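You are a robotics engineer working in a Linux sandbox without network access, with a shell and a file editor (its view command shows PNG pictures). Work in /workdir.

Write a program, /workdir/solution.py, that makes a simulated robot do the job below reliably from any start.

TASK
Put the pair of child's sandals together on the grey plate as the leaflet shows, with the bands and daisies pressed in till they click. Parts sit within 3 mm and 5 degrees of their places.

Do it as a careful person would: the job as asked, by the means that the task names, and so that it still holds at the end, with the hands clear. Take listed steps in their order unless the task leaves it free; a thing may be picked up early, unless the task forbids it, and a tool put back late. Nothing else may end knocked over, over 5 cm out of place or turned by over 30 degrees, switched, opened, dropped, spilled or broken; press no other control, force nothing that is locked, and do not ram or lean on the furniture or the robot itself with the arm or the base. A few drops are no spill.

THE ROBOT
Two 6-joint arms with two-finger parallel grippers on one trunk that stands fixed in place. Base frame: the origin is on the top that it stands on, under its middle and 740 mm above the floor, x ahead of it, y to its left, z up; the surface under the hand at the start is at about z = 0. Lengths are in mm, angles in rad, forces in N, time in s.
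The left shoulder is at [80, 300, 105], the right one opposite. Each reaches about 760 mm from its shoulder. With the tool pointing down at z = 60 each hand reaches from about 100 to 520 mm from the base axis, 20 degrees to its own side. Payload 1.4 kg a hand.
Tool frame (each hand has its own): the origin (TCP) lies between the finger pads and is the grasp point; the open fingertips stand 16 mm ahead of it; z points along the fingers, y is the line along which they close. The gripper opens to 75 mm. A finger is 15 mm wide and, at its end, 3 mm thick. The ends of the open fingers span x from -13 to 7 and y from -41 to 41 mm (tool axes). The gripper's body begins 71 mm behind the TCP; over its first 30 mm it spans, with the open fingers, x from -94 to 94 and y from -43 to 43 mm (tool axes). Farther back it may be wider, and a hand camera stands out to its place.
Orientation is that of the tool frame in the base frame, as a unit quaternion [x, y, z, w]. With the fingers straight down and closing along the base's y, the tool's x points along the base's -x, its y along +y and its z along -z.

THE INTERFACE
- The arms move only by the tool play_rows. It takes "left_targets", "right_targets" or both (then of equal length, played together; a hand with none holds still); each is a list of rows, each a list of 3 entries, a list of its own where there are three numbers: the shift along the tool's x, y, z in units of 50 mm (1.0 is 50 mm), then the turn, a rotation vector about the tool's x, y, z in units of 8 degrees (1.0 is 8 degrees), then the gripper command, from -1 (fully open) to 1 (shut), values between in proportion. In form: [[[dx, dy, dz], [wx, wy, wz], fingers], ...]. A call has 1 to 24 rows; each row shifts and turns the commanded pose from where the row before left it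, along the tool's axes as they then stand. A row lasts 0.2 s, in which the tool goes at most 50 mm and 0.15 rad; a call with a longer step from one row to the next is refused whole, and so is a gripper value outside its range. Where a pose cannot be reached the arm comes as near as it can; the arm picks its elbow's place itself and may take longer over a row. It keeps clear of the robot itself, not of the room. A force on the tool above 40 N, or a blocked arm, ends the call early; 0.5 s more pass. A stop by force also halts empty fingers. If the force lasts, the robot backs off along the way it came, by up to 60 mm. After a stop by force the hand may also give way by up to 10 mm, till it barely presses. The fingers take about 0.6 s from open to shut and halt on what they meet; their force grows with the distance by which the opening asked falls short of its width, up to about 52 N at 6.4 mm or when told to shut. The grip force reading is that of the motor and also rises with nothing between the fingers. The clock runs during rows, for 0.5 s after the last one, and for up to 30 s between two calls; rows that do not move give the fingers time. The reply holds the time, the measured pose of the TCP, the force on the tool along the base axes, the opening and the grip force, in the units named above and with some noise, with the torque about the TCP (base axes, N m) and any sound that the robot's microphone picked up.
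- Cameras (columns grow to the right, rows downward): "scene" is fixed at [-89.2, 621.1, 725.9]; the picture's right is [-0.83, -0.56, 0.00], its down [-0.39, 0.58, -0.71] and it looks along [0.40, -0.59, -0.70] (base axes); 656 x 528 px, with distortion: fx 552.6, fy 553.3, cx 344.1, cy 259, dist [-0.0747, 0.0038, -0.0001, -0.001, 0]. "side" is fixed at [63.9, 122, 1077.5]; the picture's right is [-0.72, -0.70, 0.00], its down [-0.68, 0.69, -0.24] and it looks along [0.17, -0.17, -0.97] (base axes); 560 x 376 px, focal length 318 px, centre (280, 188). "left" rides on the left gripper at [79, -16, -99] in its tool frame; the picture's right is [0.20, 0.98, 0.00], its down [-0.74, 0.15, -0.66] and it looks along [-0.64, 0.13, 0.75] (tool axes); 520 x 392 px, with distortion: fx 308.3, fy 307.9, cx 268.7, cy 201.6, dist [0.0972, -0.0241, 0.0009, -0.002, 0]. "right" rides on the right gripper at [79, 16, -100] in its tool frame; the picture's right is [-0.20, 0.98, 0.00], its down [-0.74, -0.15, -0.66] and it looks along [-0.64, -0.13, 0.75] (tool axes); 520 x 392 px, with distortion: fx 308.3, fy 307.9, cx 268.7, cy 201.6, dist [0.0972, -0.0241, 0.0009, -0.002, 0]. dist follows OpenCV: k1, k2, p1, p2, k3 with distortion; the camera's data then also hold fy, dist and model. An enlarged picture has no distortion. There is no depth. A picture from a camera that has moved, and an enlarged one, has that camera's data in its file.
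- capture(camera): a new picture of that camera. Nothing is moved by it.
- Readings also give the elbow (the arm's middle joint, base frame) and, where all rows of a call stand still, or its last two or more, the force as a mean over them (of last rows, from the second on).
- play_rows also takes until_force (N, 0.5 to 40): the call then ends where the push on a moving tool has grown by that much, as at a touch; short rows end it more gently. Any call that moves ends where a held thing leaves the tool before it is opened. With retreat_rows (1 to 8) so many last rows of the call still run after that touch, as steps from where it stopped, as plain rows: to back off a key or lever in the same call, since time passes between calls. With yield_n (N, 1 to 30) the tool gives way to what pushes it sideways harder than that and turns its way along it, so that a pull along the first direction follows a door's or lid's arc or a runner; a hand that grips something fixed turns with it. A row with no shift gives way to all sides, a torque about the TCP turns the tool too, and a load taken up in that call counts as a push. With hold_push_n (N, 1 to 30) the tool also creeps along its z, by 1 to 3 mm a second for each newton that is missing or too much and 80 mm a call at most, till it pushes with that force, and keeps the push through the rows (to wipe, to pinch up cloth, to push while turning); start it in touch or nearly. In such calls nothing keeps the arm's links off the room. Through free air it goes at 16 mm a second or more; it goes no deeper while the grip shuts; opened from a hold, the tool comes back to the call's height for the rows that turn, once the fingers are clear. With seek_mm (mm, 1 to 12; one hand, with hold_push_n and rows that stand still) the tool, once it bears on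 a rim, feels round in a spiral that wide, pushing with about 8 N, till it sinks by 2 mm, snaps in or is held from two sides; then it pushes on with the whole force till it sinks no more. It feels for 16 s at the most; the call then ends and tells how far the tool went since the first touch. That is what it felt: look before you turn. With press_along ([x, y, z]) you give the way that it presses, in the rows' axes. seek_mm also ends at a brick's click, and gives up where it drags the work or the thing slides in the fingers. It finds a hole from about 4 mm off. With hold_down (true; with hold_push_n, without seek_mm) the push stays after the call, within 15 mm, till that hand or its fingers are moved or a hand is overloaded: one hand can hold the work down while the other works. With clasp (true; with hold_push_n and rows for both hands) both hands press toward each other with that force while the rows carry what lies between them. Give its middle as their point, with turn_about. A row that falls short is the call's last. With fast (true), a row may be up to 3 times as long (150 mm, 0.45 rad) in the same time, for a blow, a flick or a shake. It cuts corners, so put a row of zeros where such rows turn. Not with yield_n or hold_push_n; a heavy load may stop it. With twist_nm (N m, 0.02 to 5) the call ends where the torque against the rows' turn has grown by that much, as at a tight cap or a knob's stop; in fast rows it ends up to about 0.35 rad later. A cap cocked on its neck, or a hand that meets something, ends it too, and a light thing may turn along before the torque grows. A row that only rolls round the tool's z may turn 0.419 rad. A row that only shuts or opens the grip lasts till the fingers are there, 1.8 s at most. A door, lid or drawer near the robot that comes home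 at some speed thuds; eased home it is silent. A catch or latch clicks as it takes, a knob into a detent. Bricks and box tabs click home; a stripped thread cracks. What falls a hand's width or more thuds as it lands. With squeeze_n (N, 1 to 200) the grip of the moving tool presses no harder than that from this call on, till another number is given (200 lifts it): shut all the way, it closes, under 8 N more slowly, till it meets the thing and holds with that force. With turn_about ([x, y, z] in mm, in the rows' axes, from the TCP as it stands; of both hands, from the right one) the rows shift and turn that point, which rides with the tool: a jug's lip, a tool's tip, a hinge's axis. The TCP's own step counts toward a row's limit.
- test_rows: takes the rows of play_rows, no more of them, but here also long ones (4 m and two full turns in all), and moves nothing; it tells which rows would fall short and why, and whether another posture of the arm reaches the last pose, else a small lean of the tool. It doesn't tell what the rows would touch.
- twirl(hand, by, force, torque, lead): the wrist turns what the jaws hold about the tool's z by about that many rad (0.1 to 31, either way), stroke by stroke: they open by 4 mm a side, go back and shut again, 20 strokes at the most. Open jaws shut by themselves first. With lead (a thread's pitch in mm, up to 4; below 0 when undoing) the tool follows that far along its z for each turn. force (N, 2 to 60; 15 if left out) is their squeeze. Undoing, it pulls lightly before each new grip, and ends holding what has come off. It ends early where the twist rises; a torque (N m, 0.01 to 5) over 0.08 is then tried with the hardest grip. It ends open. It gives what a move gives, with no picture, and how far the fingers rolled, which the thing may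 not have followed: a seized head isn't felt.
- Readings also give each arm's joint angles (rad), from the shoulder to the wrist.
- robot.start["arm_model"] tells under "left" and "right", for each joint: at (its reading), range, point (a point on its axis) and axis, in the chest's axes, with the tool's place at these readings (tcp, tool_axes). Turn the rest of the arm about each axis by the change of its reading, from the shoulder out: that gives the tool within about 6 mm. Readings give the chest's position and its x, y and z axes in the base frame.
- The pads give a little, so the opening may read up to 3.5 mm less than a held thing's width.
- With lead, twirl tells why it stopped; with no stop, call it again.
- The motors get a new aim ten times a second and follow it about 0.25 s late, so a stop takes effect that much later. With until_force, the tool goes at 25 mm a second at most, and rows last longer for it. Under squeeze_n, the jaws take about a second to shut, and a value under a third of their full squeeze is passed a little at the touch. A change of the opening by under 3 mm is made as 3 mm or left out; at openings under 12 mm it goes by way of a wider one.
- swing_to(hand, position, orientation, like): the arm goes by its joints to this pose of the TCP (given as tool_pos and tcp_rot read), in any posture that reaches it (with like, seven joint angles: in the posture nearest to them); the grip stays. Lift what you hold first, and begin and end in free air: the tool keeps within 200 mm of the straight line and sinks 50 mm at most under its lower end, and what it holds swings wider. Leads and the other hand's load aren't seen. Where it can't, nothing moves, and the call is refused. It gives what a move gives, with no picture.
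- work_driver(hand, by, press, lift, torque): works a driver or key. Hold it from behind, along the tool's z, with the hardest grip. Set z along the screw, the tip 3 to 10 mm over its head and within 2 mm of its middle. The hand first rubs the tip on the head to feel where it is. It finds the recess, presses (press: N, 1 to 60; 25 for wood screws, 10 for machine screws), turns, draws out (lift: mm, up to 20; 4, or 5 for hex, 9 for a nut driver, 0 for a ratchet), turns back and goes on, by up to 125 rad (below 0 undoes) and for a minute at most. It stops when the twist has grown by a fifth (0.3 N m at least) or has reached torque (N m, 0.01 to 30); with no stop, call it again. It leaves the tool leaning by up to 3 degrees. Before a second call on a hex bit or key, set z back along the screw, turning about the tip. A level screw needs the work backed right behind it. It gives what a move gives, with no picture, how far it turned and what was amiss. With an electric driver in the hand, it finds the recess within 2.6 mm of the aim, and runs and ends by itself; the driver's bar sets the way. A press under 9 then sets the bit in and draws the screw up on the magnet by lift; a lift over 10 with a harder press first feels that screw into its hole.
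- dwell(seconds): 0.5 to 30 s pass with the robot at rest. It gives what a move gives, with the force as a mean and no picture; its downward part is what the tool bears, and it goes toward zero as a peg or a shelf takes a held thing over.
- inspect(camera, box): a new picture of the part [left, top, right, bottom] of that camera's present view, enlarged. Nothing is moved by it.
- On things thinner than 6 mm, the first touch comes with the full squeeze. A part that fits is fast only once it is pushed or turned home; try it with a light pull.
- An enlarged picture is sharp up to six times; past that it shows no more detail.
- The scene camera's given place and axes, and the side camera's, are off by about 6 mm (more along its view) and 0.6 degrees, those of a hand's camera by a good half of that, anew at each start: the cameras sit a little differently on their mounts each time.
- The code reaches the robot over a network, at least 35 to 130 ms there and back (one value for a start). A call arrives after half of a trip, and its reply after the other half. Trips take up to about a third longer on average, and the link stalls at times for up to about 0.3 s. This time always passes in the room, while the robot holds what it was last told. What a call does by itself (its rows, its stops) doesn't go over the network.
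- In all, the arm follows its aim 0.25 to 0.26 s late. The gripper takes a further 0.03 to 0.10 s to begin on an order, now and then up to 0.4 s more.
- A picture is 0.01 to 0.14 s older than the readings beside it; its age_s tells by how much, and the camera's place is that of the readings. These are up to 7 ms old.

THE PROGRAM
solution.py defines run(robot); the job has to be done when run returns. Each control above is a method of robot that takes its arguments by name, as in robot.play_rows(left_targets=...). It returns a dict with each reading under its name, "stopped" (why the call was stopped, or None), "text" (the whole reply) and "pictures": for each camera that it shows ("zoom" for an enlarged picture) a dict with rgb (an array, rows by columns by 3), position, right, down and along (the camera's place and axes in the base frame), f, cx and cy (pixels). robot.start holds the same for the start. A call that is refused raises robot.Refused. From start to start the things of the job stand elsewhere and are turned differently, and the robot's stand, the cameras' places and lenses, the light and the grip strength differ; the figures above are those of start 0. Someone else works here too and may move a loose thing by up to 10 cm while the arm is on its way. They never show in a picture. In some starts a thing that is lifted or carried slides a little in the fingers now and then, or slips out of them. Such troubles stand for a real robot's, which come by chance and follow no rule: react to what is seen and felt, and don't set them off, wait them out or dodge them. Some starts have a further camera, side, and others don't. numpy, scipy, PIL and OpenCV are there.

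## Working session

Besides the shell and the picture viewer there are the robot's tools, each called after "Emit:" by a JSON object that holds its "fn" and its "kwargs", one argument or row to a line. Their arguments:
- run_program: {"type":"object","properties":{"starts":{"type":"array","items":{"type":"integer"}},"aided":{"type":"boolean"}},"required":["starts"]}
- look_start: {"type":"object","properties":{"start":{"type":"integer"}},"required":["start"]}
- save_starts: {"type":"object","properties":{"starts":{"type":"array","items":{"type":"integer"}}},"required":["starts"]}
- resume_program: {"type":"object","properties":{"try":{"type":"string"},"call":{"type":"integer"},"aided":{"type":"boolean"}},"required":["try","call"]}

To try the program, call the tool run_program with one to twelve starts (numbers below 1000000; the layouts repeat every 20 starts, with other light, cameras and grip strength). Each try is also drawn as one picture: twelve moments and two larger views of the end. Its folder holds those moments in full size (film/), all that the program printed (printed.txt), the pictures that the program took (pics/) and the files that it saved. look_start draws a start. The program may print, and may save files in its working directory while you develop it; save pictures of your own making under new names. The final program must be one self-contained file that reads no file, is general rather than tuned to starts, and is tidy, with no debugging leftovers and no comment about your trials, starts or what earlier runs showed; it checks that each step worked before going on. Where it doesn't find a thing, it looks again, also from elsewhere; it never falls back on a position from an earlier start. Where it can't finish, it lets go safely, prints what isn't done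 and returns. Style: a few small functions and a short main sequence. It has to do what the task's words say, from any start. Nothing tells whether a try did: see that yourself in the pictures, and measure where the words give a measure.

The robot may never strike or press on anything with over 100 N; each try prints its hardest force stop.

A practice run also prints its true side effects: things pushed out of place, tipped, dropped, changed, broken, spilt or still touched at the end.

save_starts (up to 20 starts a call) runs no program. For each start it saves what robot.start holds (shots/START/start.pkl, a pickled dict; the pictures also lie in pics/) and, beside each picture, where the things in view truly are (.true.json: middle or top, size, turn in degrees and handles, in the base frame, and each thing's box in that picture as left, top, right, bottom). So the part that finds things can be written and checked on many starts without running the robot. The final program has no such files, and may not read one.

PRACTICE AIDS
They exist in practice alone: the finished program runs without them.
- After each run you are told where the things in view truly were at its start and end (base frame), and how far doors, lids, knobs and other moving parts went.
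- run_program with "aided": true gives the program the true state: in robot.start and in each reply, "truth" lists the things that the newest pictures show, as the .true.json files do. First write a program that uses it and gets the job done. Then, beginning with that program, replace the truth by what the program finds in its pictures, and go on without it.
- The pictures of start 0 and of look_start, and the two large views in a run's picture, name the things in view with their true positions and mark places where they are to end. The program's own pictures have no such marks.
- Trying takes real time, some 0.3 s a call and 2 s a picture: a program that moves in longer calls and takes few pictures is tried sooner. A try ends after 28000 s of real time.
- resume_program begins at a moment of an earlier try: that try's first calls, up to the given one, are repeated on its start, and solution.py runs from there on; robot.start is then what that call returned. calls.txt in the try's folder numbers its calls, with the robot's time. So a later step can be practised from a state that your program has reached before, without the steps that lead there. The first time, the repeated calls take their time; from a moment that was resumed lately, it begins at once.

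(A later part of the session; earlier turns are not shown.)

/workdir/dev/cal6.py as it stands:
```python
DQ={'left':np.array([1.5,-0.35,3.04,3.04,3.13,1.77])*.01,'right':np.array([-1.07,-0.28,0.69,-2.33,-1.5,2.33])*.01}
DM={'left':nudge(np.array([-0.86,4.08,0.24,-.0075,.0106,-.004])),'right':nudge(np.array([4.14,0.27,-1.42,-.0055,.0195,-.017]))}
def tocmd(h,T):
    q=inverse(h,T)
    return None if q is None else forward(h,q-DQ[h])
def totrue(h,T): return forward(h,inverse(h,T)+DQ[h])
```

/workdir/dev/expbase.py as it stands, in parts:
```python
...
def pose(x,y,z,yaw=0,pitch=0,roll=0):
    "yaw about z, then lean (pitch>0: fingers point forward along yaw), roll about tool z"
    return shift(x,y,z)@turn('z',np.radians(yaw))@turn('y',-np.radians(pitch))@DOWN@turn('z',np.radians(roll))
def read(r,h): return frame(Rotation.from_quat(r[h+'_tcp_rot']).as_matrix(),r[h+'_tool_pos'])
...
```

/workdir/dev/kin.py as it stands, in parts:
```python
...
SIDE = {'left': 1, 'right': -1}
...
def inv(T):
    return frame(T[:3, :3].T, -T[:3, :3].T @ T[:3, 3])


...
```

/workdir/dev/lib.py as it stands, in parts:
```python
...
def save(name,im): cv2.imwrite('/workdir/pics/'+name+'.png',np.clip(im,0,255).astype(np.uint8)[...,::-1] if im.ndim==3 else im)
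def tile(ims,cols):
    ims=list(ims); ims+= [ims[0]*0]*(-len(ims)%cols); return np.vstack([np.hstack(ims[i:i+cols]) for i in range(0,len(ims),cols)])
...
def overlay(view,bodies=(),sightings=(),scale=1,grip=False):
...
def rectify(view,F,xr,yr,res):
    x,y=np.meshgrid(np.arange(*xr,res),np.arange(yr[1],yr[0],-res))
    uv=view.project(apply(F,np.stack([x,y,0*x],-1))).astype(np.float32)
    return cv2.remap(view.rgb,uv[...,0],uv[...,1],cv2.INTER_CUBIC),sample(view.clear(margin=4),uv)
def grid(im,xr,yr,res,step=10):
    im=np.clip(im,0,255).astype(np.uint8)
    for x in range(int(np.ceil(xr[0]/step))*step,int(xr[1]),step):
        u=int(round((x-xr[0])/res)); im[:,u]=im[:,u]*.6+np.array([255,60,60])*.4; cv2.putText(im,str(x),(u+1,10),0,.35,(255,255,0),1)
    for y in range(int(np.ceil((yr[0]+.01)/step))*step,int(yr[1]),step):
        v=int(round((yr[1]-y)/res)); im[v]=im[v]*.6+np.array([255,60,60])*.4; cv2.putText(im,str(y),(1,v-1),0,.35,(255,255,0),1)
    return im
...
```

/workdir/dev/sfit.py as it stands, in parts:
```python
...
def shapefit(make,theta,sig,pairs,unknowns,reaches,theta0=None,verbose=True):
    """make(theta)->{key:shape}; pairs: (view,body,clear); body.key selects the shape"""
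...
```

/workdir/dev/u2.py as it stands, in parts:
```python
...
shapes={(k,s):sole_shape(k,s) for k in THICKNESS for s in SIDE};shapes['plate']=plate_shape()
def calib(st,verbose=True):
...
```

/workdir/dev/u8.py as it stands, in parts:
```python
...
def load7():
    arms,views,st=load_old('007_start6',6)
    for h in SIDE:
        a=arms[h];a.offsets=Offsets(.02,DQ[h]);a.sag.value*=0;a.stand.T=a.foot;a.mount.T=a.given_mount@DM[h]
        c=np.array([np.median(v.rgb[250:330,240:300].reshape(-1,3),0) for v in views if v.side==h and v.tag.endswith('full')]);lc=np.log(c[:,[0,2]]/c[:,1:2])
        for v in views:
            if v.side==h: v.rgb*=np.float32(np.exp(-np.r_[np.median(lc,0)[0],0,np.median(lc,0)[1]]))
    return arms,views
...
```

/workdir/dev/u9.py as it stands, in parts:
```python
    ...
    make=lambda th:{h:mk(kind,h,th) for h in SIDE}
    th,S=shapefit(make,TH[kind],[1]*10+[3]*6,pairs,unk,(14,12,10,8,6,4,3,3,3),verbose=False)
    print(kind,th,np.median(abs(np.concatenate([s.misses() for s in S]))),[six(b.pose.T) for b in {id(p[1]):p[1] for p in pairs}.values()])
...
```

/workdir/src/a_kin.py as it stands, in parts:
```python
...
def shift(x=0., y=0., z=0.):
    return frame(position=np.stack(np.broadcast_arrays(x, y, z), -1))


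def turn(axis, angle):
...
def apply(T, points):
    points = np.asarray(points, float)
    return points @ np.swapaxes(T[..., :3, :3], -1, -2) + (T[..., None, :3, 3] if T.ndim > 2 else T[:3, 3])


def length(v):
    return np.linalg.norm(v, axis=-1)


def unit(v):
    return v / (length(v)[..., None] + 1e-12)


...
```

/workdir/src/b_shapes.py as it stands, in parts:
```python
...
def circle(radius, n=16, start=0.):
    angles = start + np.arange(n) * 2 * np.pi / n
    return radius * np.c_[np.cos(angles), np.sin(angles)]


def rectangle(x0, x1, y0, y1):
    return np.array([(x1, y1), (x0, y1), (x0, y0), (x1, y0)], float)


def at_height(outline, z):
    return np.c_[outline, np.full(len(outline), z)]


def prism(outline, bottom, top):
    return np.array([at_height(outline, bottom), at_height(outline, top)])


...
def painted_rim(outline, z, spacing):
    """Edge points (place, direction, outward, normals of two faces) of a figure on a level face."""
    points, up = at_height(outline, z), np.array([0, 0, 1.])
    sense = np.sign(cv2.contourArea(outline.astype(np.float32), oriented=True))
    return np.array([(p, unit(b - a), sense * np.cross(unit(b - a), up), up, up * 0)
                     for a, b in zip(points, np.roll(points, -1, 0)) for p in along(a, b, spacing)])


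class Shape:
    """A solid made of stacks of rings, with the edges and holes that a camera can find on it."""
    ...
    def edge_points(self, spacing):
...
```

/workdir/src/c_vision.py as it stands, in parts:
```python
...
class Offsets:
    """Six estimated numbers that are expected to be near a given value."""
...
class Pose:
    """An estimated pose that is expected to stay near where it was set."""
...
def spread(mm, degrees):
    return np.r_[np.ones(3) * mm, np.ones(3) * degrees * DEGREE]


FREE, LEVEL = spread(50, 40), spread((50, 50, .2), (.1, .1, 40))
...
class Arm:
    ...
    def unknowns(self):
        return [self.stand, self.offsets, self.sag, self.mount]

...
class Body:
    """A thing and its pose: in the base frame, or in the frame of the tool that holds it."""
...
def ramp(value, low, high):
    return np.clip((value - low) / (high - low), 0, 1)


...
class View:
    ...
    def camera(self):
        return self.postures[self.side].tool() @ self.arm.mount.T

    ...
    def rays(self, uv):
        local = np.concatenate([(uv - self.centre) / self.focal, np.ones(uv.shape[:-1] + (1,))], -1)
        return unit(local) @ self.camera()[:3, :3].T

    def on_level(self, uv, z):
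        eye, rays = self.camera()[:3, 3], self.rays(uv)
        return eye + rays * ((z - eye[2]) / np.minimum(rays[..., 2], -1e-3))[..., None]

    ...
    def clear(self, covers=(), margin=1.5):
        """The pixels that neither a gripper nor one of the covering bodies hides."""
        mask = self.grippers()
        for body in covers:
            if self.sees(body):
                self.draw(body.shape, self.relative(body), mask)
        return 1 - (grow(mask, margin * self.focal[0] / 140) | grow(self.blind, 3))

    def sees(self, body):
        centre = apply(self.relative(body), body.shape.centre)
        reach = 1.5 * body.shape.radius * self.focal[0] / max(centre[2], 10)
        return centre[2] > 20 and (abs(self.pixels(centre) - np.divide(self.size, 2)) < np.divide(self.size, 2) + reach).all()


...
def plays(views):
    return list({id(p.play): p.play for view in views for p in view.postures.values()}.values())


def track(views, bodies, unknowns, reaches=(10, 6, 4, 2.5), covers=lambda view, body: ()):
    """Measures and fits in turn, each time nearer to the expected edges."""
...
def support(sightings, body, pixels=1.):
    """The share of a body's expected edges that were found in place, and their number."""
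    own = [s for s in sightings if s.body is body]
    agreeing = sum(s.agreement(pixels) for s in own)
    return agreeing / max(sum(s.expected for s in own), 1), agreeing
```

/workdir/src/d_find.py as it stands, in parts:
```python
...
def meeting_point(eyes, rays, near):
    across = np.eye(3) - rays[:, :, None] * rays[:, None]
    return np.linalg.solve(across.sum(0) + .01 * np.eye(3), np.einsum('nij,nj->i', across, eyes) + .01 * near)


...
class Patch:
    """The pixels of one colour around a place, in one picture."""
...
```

View /workdir/pics/m.png

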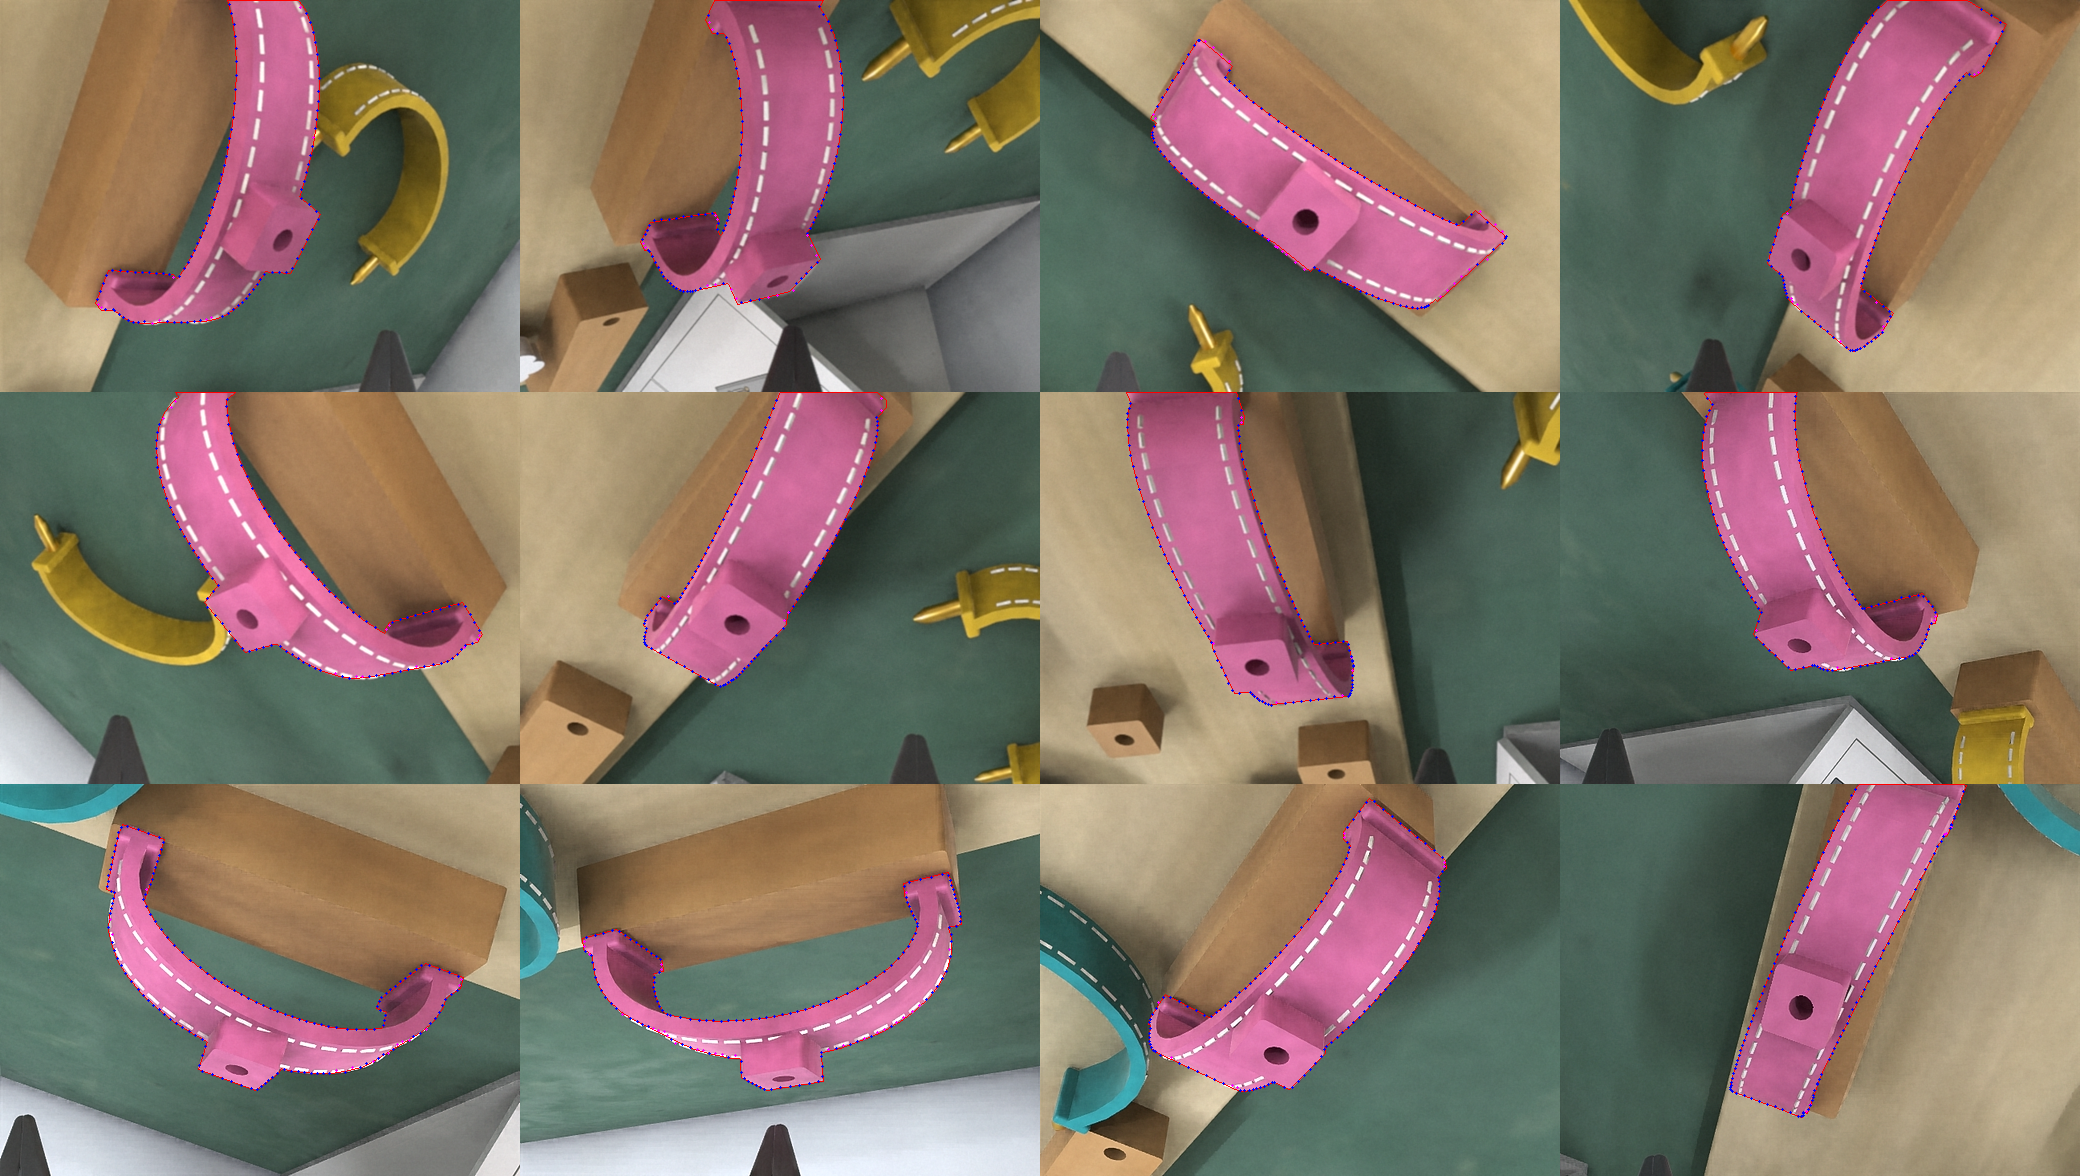

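```bash
cd /workdir; python - <<'E'
p='src/c_vision.py';s=open(p).read()
s=s.replace("""            'teal':""","""            'pale': lambda: ramp(-np.hypot(r - g, g - b - .02), -.24, -.06) * ramp(g, 4.3, 4.7),
            'teal':""")
open(p,'w').write(s)
E
cd dev; sed -i 's/\[1\]\*10+\[3\]\*6/[1]*7+[1e-4,1,1e-4,1e-4,1e-4,1,1,1,1e-4]/' u9.py; python u9.py | grep -v '^\[' | cut -c1-150; cat > u10.py <<'E'
from u8 import *
from sfit import *
arms,views=load7()
def mk(th):
    R,r,t,cr,ch,cr2=th
    a=np.arccos(np.clip((R*np.cos(np.pi/6)+np.sqrt(r*r-R*R/4)) *np.cos(np.pi/6)/r-R/r,-1,1))
    ang=np.linspace(-a,a,9)[:-1];petal=np.c_[R+r*np.cos(ang),r*np.sin(ang)]
    outline=np.vstack([apply(turn('z',k*np.pi/3),at_height(petal,0))[:,:2] for k in range(6)])
    sh=Shape([prism(outline,-t,0)],1.5,[('white',painted_rim(outline,0,1.5))],outlined='pale')
    eye=Shape([np.array([at_height(circle(cr,16),0),at_height(circle(cr2,16),ch)])],1.5,outlined='yellow')
    return {'f':sh,'e':eye}
th=[7.5,4.5,7,4.3,1.2,4];sh=mk(th);pairs=[];unk=[];B=[]
for h,P in (('left',(463,194,15)),('right',(452,-242,21))):
    vs=[v for v in views if v.side==h and v.tag=='daisy']
    for v in vs: v.postures[h].play=Offsets(.008)
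    pa=[Patch(v,'yellow',np.array(P,float),25,v.clear()) for v in vs]
    c=meeting_point(np.array([p.camera[:3,3] for p in pa]),np.array([p.view.rays(p.uv.mean(0)) for p in pa]),np.array(P,float));print(c)
    e=Body('daisy',h,sh['e'],shift(*c),spread(20,1));e.key='e';track(vs,[e],[e.pose]+plays(vs),(40,30,20,10,6))
    best=[]
    for yaw in range(0,60,10):
        b=Body('daisy',h,sh['f'],e.pose.T@turn('z',yaw*DEGREE),spread(.5,(1,1,30)));S=track(vs,[b],[b.pose],(10,8,6));best.append((support(S,b,3)[0],yaw,b))
    print([(round(s,2),y) for s,y,b in best]);b=max(best,key=lambda x:x[0])[2];b.pose=Pose(b.pose.T,spread(10,3));b.key='f';e.pose=b.pose;B.append(b)
    pairs+=[(v,x,v.clear()) for v in vs for x in (b,e)];unk+=[b.pose]+plays(vs)
th,S=shapefit(mk,th,[.3,.3,2,1,1,1],pairs,unk,(14,12,10,8,6,4,3,3,3),verbose=False);print(th,[six(b.pose.T)*[1,1,1,57.3,57.3,57.3] for b in B])
save('m',tile([overlay(v,[b],S) for v,b,c in pairs[::2]],4))
E
python u10.py
```

```text
instep [28.58 19.15 26.4   3.12  7.91  3.63  2.3   0.    0.    0.    0.    0.    0.    0.    0.    0.  ] 0.46325612538991945 [array([ 465.34, -374.75,
middle [34.04  8.63 21.99  3.12  7.98  3.68  2.37  0.    0.    0.    0.    0.    0.    0.    0.    0.  ] 0.24889133074096298 [array([561.09, 293.6 ,  
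toe [29.85  5.34 16.1   3.25  7.96  3.74  2.2   0.    3.81  0.    0.   -0.    5.87  5.87 29.11  0.  ] 0.23008110365816048 [array([481.37, 300.36,  26.
[454.51 196.41  15.9 ]
[(np.float64(0.63), 0), (np.float64(0.52), 10), (np.float64(0.14), 20), (np.float64(0.13), 30), (np.float64(0.15), 40), (np.float64(0.49), 50)]
[ 450.16 -243.69   25.51]
[(np.float64(0.14), 0), (np.float64(0.16), 10), (np.float64(0.76), 20), (np.float64(0.81), 30), (np.float64(0.74), 40), (np.float64(0.16), 50)]
[7.41 5.4  6.18 4.62 1.52 4.08] [array([453.38, 196.12,  17.43,   0.02,   0.33,   0.24]), array([ 451.68, -243.4 ,   23.18,    0.36,   -0.4 ,   29.47])]
```

View /workdir/pics/m.png

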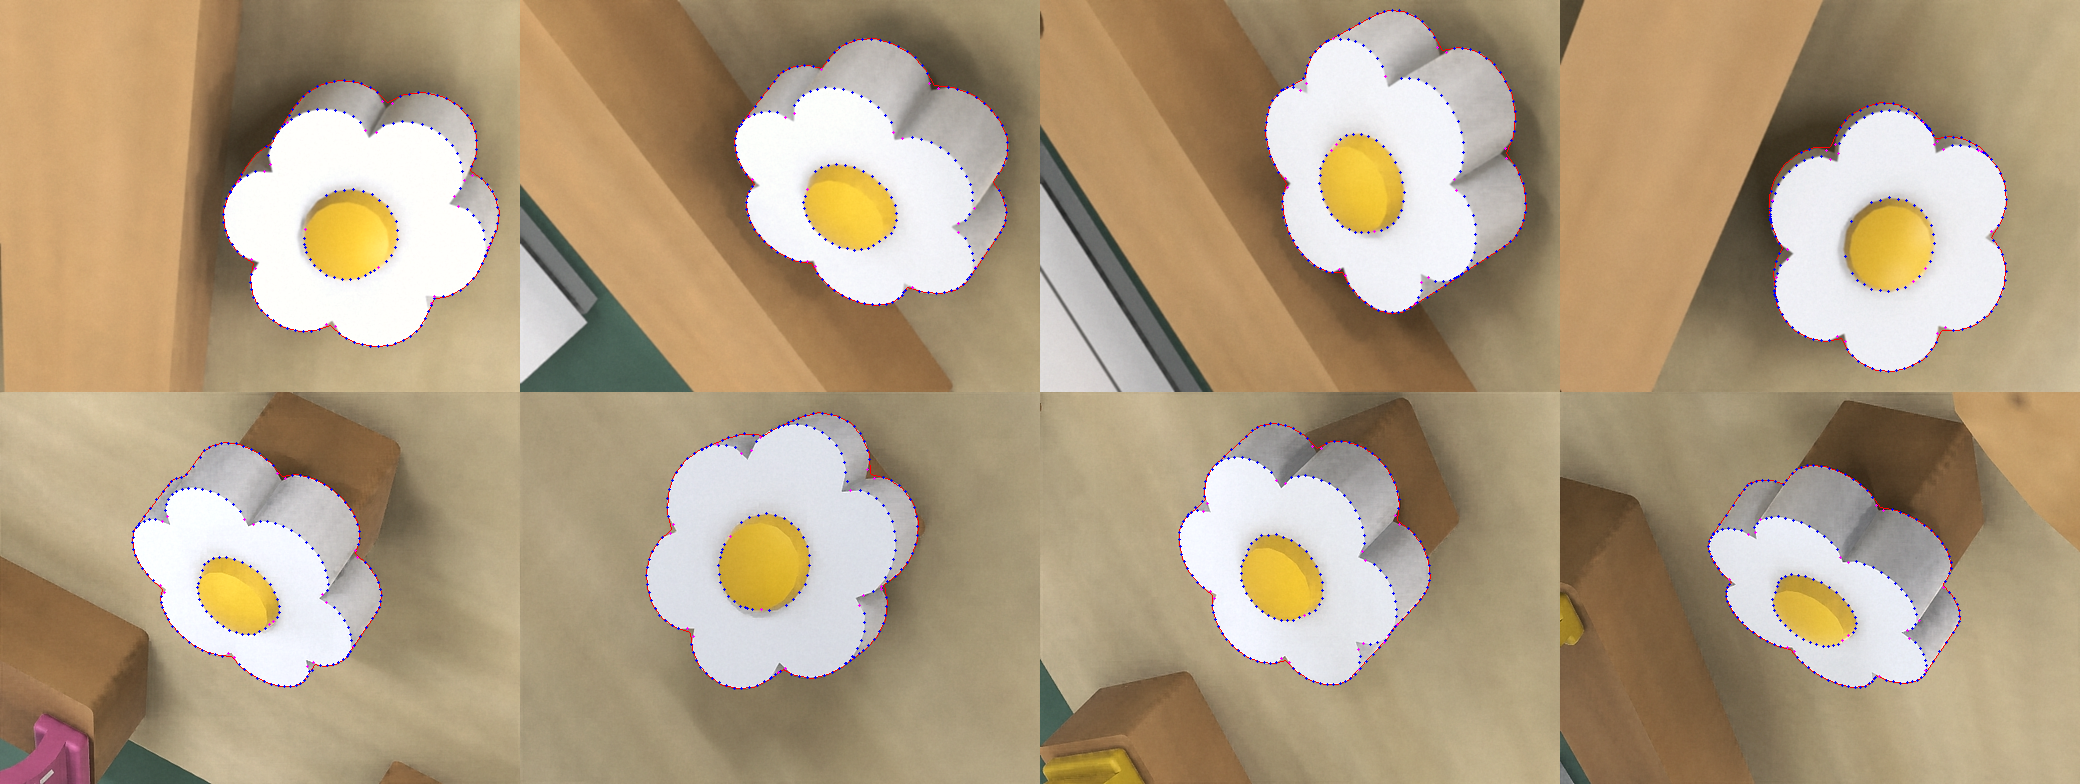

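```bash
cd /workdir/dev; cat > u11.py <<'E'
from u2 import *
from sfit import *
N=len(OUTLINE);nrm=unit(np.roll(OUTLINE,-1,0)-np.roll(OUTLINE,1,0))[:,::-1]*(1,-1)
O0,H0=OUTLINE.copy(),HOLES.copy()
def mk(th):
    o=O0+nrm*th[:N,None];out={}
    for sd,s in SIDE.items():
        sh=Shape.__new__(Shape);sh.__dict__.update(shapes['footbed',sd].__dict__);sh.faces=list(sh.faces);oo=(o+nrm*th[N])*(1,s)
        sh.extra=[at_height(oo,5)];sh.rims=[('bright',painted_rim(oo,5,4))];out['footbed',sd]=sh
    sh=Shape([prism(rectangle(-118-th[N+3],118+th[N+4],-100-th[N+5],100+th[N+5]),-8,0)],20,outlined='grey');pr=[(o+(th[N+1],50+th[N+2]))*(1,s) for s in (1,-1)]
    sh.rims=[('grey',sh.edge_points(5)),('dark',np.vstack([painted_rim(p,0,4) for p in pr]))];sh.extra=[at_height(p,0) for p in pr];out['plate']=sh
    return out
import sfit
_s=sfit.segs
def segs2(shape):
    polys=list(shape.extra)+list(shape.faces)
    return np.vstack(polys),np.vstack([np.roll(f,-1,0) for f in polys])
sfit.segs=segs2
pairs=[];unk=[];keep={}
for st in (0,3,13,15):
    arms,views,bodies,S,truth=calib(st,False);views=[v for v in views if v.tag=='survey'];keep[st]=(views,bodies)
    for b in bodies:
        b.key='plate' if b.kind=='plate' else (b.kind,b.side)
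        if b.kind=='plate': b.pose=Pose(b.pose.T,LEVEL)
        pairs+=[(v,b,v.clear(margin=4)) for v in views if v.sees(b)]
    unk+=[u for a in arms.values() for u in a.unknowns()]+[b.pose for b in bodies]+plays(views)
th,S=shapefit(mk,np.zeros(N+6),[.6]*N+[.5,1e-3,2,3,3,3],pairs,unk,(5,4,3,2.5,2.5))
print(th[:N],th[N:]);o=O0+nrm*th[:N,None];print(o.round(1).tolist(),o.min(0),o.max(0))
for k in ('cork','footbed'):
    E=np.zeros((8,2));n=np.zeros(8)
    for s in S:
        if s.body.kind==k:
            for P,uv in zip(s.points[s.weights>2][::2],s.uv[s.weights>2][::2]):
                i=length(s.body.shape.holes[:,:3]-P).argmin();W=s.view.on_level(uv,apply(s.body.pose.T,P)[2]);E[i]+=(apply(inv(s.body.pose.T),W)-P)[:2]*(1,SIDE[s.body.side]);n[i]+=1
    print(k,(E/n[:,None]).round(2).tolist())
def mosaic(views,F,xr,yr,res):
    acc=0;w=0
    for v in views:
        im,m=rectify(v,F,xr,yr,res);x,y=np.meshgrid(np.arange(*xr,res),np.arange(yr[1],yr[0],-res));d=v.camera()[:3,3]-apply(F,np.stack([x,y,0*x],-1))
        k=(m>0)*(d@F[:3,2]).clip(0)**8/length(d)**10*(apply(inv(v.camera()),apply(F,np.stack([x,y,0*x],-1)))[...,2]>0);acc=acc+im*k[...,None];w=w+k
    return acc/(w[...,None]+1e-15)
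v,b=keep[13];pl=[x for x in b if x.kind=='plate'][0];xr,yr=(-130,130),(-110,110)
A=grid(mosaic(v,pl.pose.T@shift(z=1),xr,yr,.3)*1.3,xr,yr,.3)
v,b=keep[0];c=[x for x in b if x.kind=='cork' and x.side=='left'][0];xr,yr=(-120,210),(-170,170)
B=grid(mosaic(v,c.pose.T@shift(z=4),xr,yr,.36),xr,yr,.36,20)
h=max(len(A),len(B));save('m',np.hstack([np.pad(x,((0,h-len(x)),(0,0),(0,0))) for x in (A,B)]))
E
sed -i "s/            'teal':/            'grey': lambda: ramp(r + b - 2 * g, -.3, -.05),\n            'teal':/" ../src/c_vision.py; time python u11.py
```

```text
5 n 20057 / 30103 med 0.58 
4 n 19914 / 29987 med 0.13 
3 n 19876 / 30050 med 0.12 
2.5 n 19785 / 30033 med 0.11 
2.5 n 19785 / 30048 med 0.11 
[-0.1   0.18  0.12 -0.02  0.08  0.17  0.19  0.08  0.14  0.01 -0.11 -0.15 -0.27 -0.28 -0.22 -0.3  -0.46 -0.38 -0.23 -0.38 -0.18 -0.49 -0.09 -0.28 -0.1   0.65  0.63  0.8
  0.76  0.52  0.53  0.23  0.17 -0.05 -0.08 -0.05 -0.04 -0.07 -0.24 -0.13 -0.18 -0.07 -0.28 -0.05 -0.1  -0.09] [ 0.22  0.   -0.88 -0.83 -0.88 -0.92]
[[104.9, 6.8], [100.4, 15.3], [96.0, 19.9], [87.8, 26.2], [78.6, 31.4], [70.7, 34.9], [61.4, 37.3], [50.4, 39.0], [35.6, 40.4], [27.0, 39.9], [14.1, 38.2], [4.1, 36.4], [-7.7, 33.3], [-15.8, 32.3], [-25.7, 32.0], [-43.7, 30.2], [-51.7, 29.5], [-65.6, 29.5], [-76.6, 29.9], [-82.5, 28.8], [-93.5, 25.2], [-98.8, 21.1], [-101.8, 17.8], [-104.7, 10.9], [-104.9, -7.9], [-102.0, -15.6], [-96.2, -21.6], [-89.0, -25.2], [-77.7, -27.9], [-67.6, -27.8], [-58.6, -27.4], [-27.7, -24.1], [-16.7, -23.7], [-8.8, -24.9], [9.0, -31.5], [23.0, -36.4], [33.9, -39.4], [42.1, -40.1], [54.2, -40.1], [62.2, -39.8], [70.3, -38.5], [77.4, -36.4], [88.4, -31.4], [95.2, -26.9], [101.2, -20.9], [104.9, -13.6]] [-104.9   -40.13] [104.91  40.44]
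cork [[-0.02, -0.07], [0.07, 0.01], [0.06, -0.09], [-0.19, -0.04], [0.15, 0.05], [-0.17, -0.06], [0.03, 0.04], [0.07, 0.07]]
footbed [[0.03, -0.37], [0.03, 0.1], [-0.0, -0.15], [-0.09, -0.14], [0.09, 0.03], [-0.13, -0.0], [-0.05, 0.17], [0.16, 0.2]]
real	0m49.932s
user	0m57.629s
sys	0m2.271s
```

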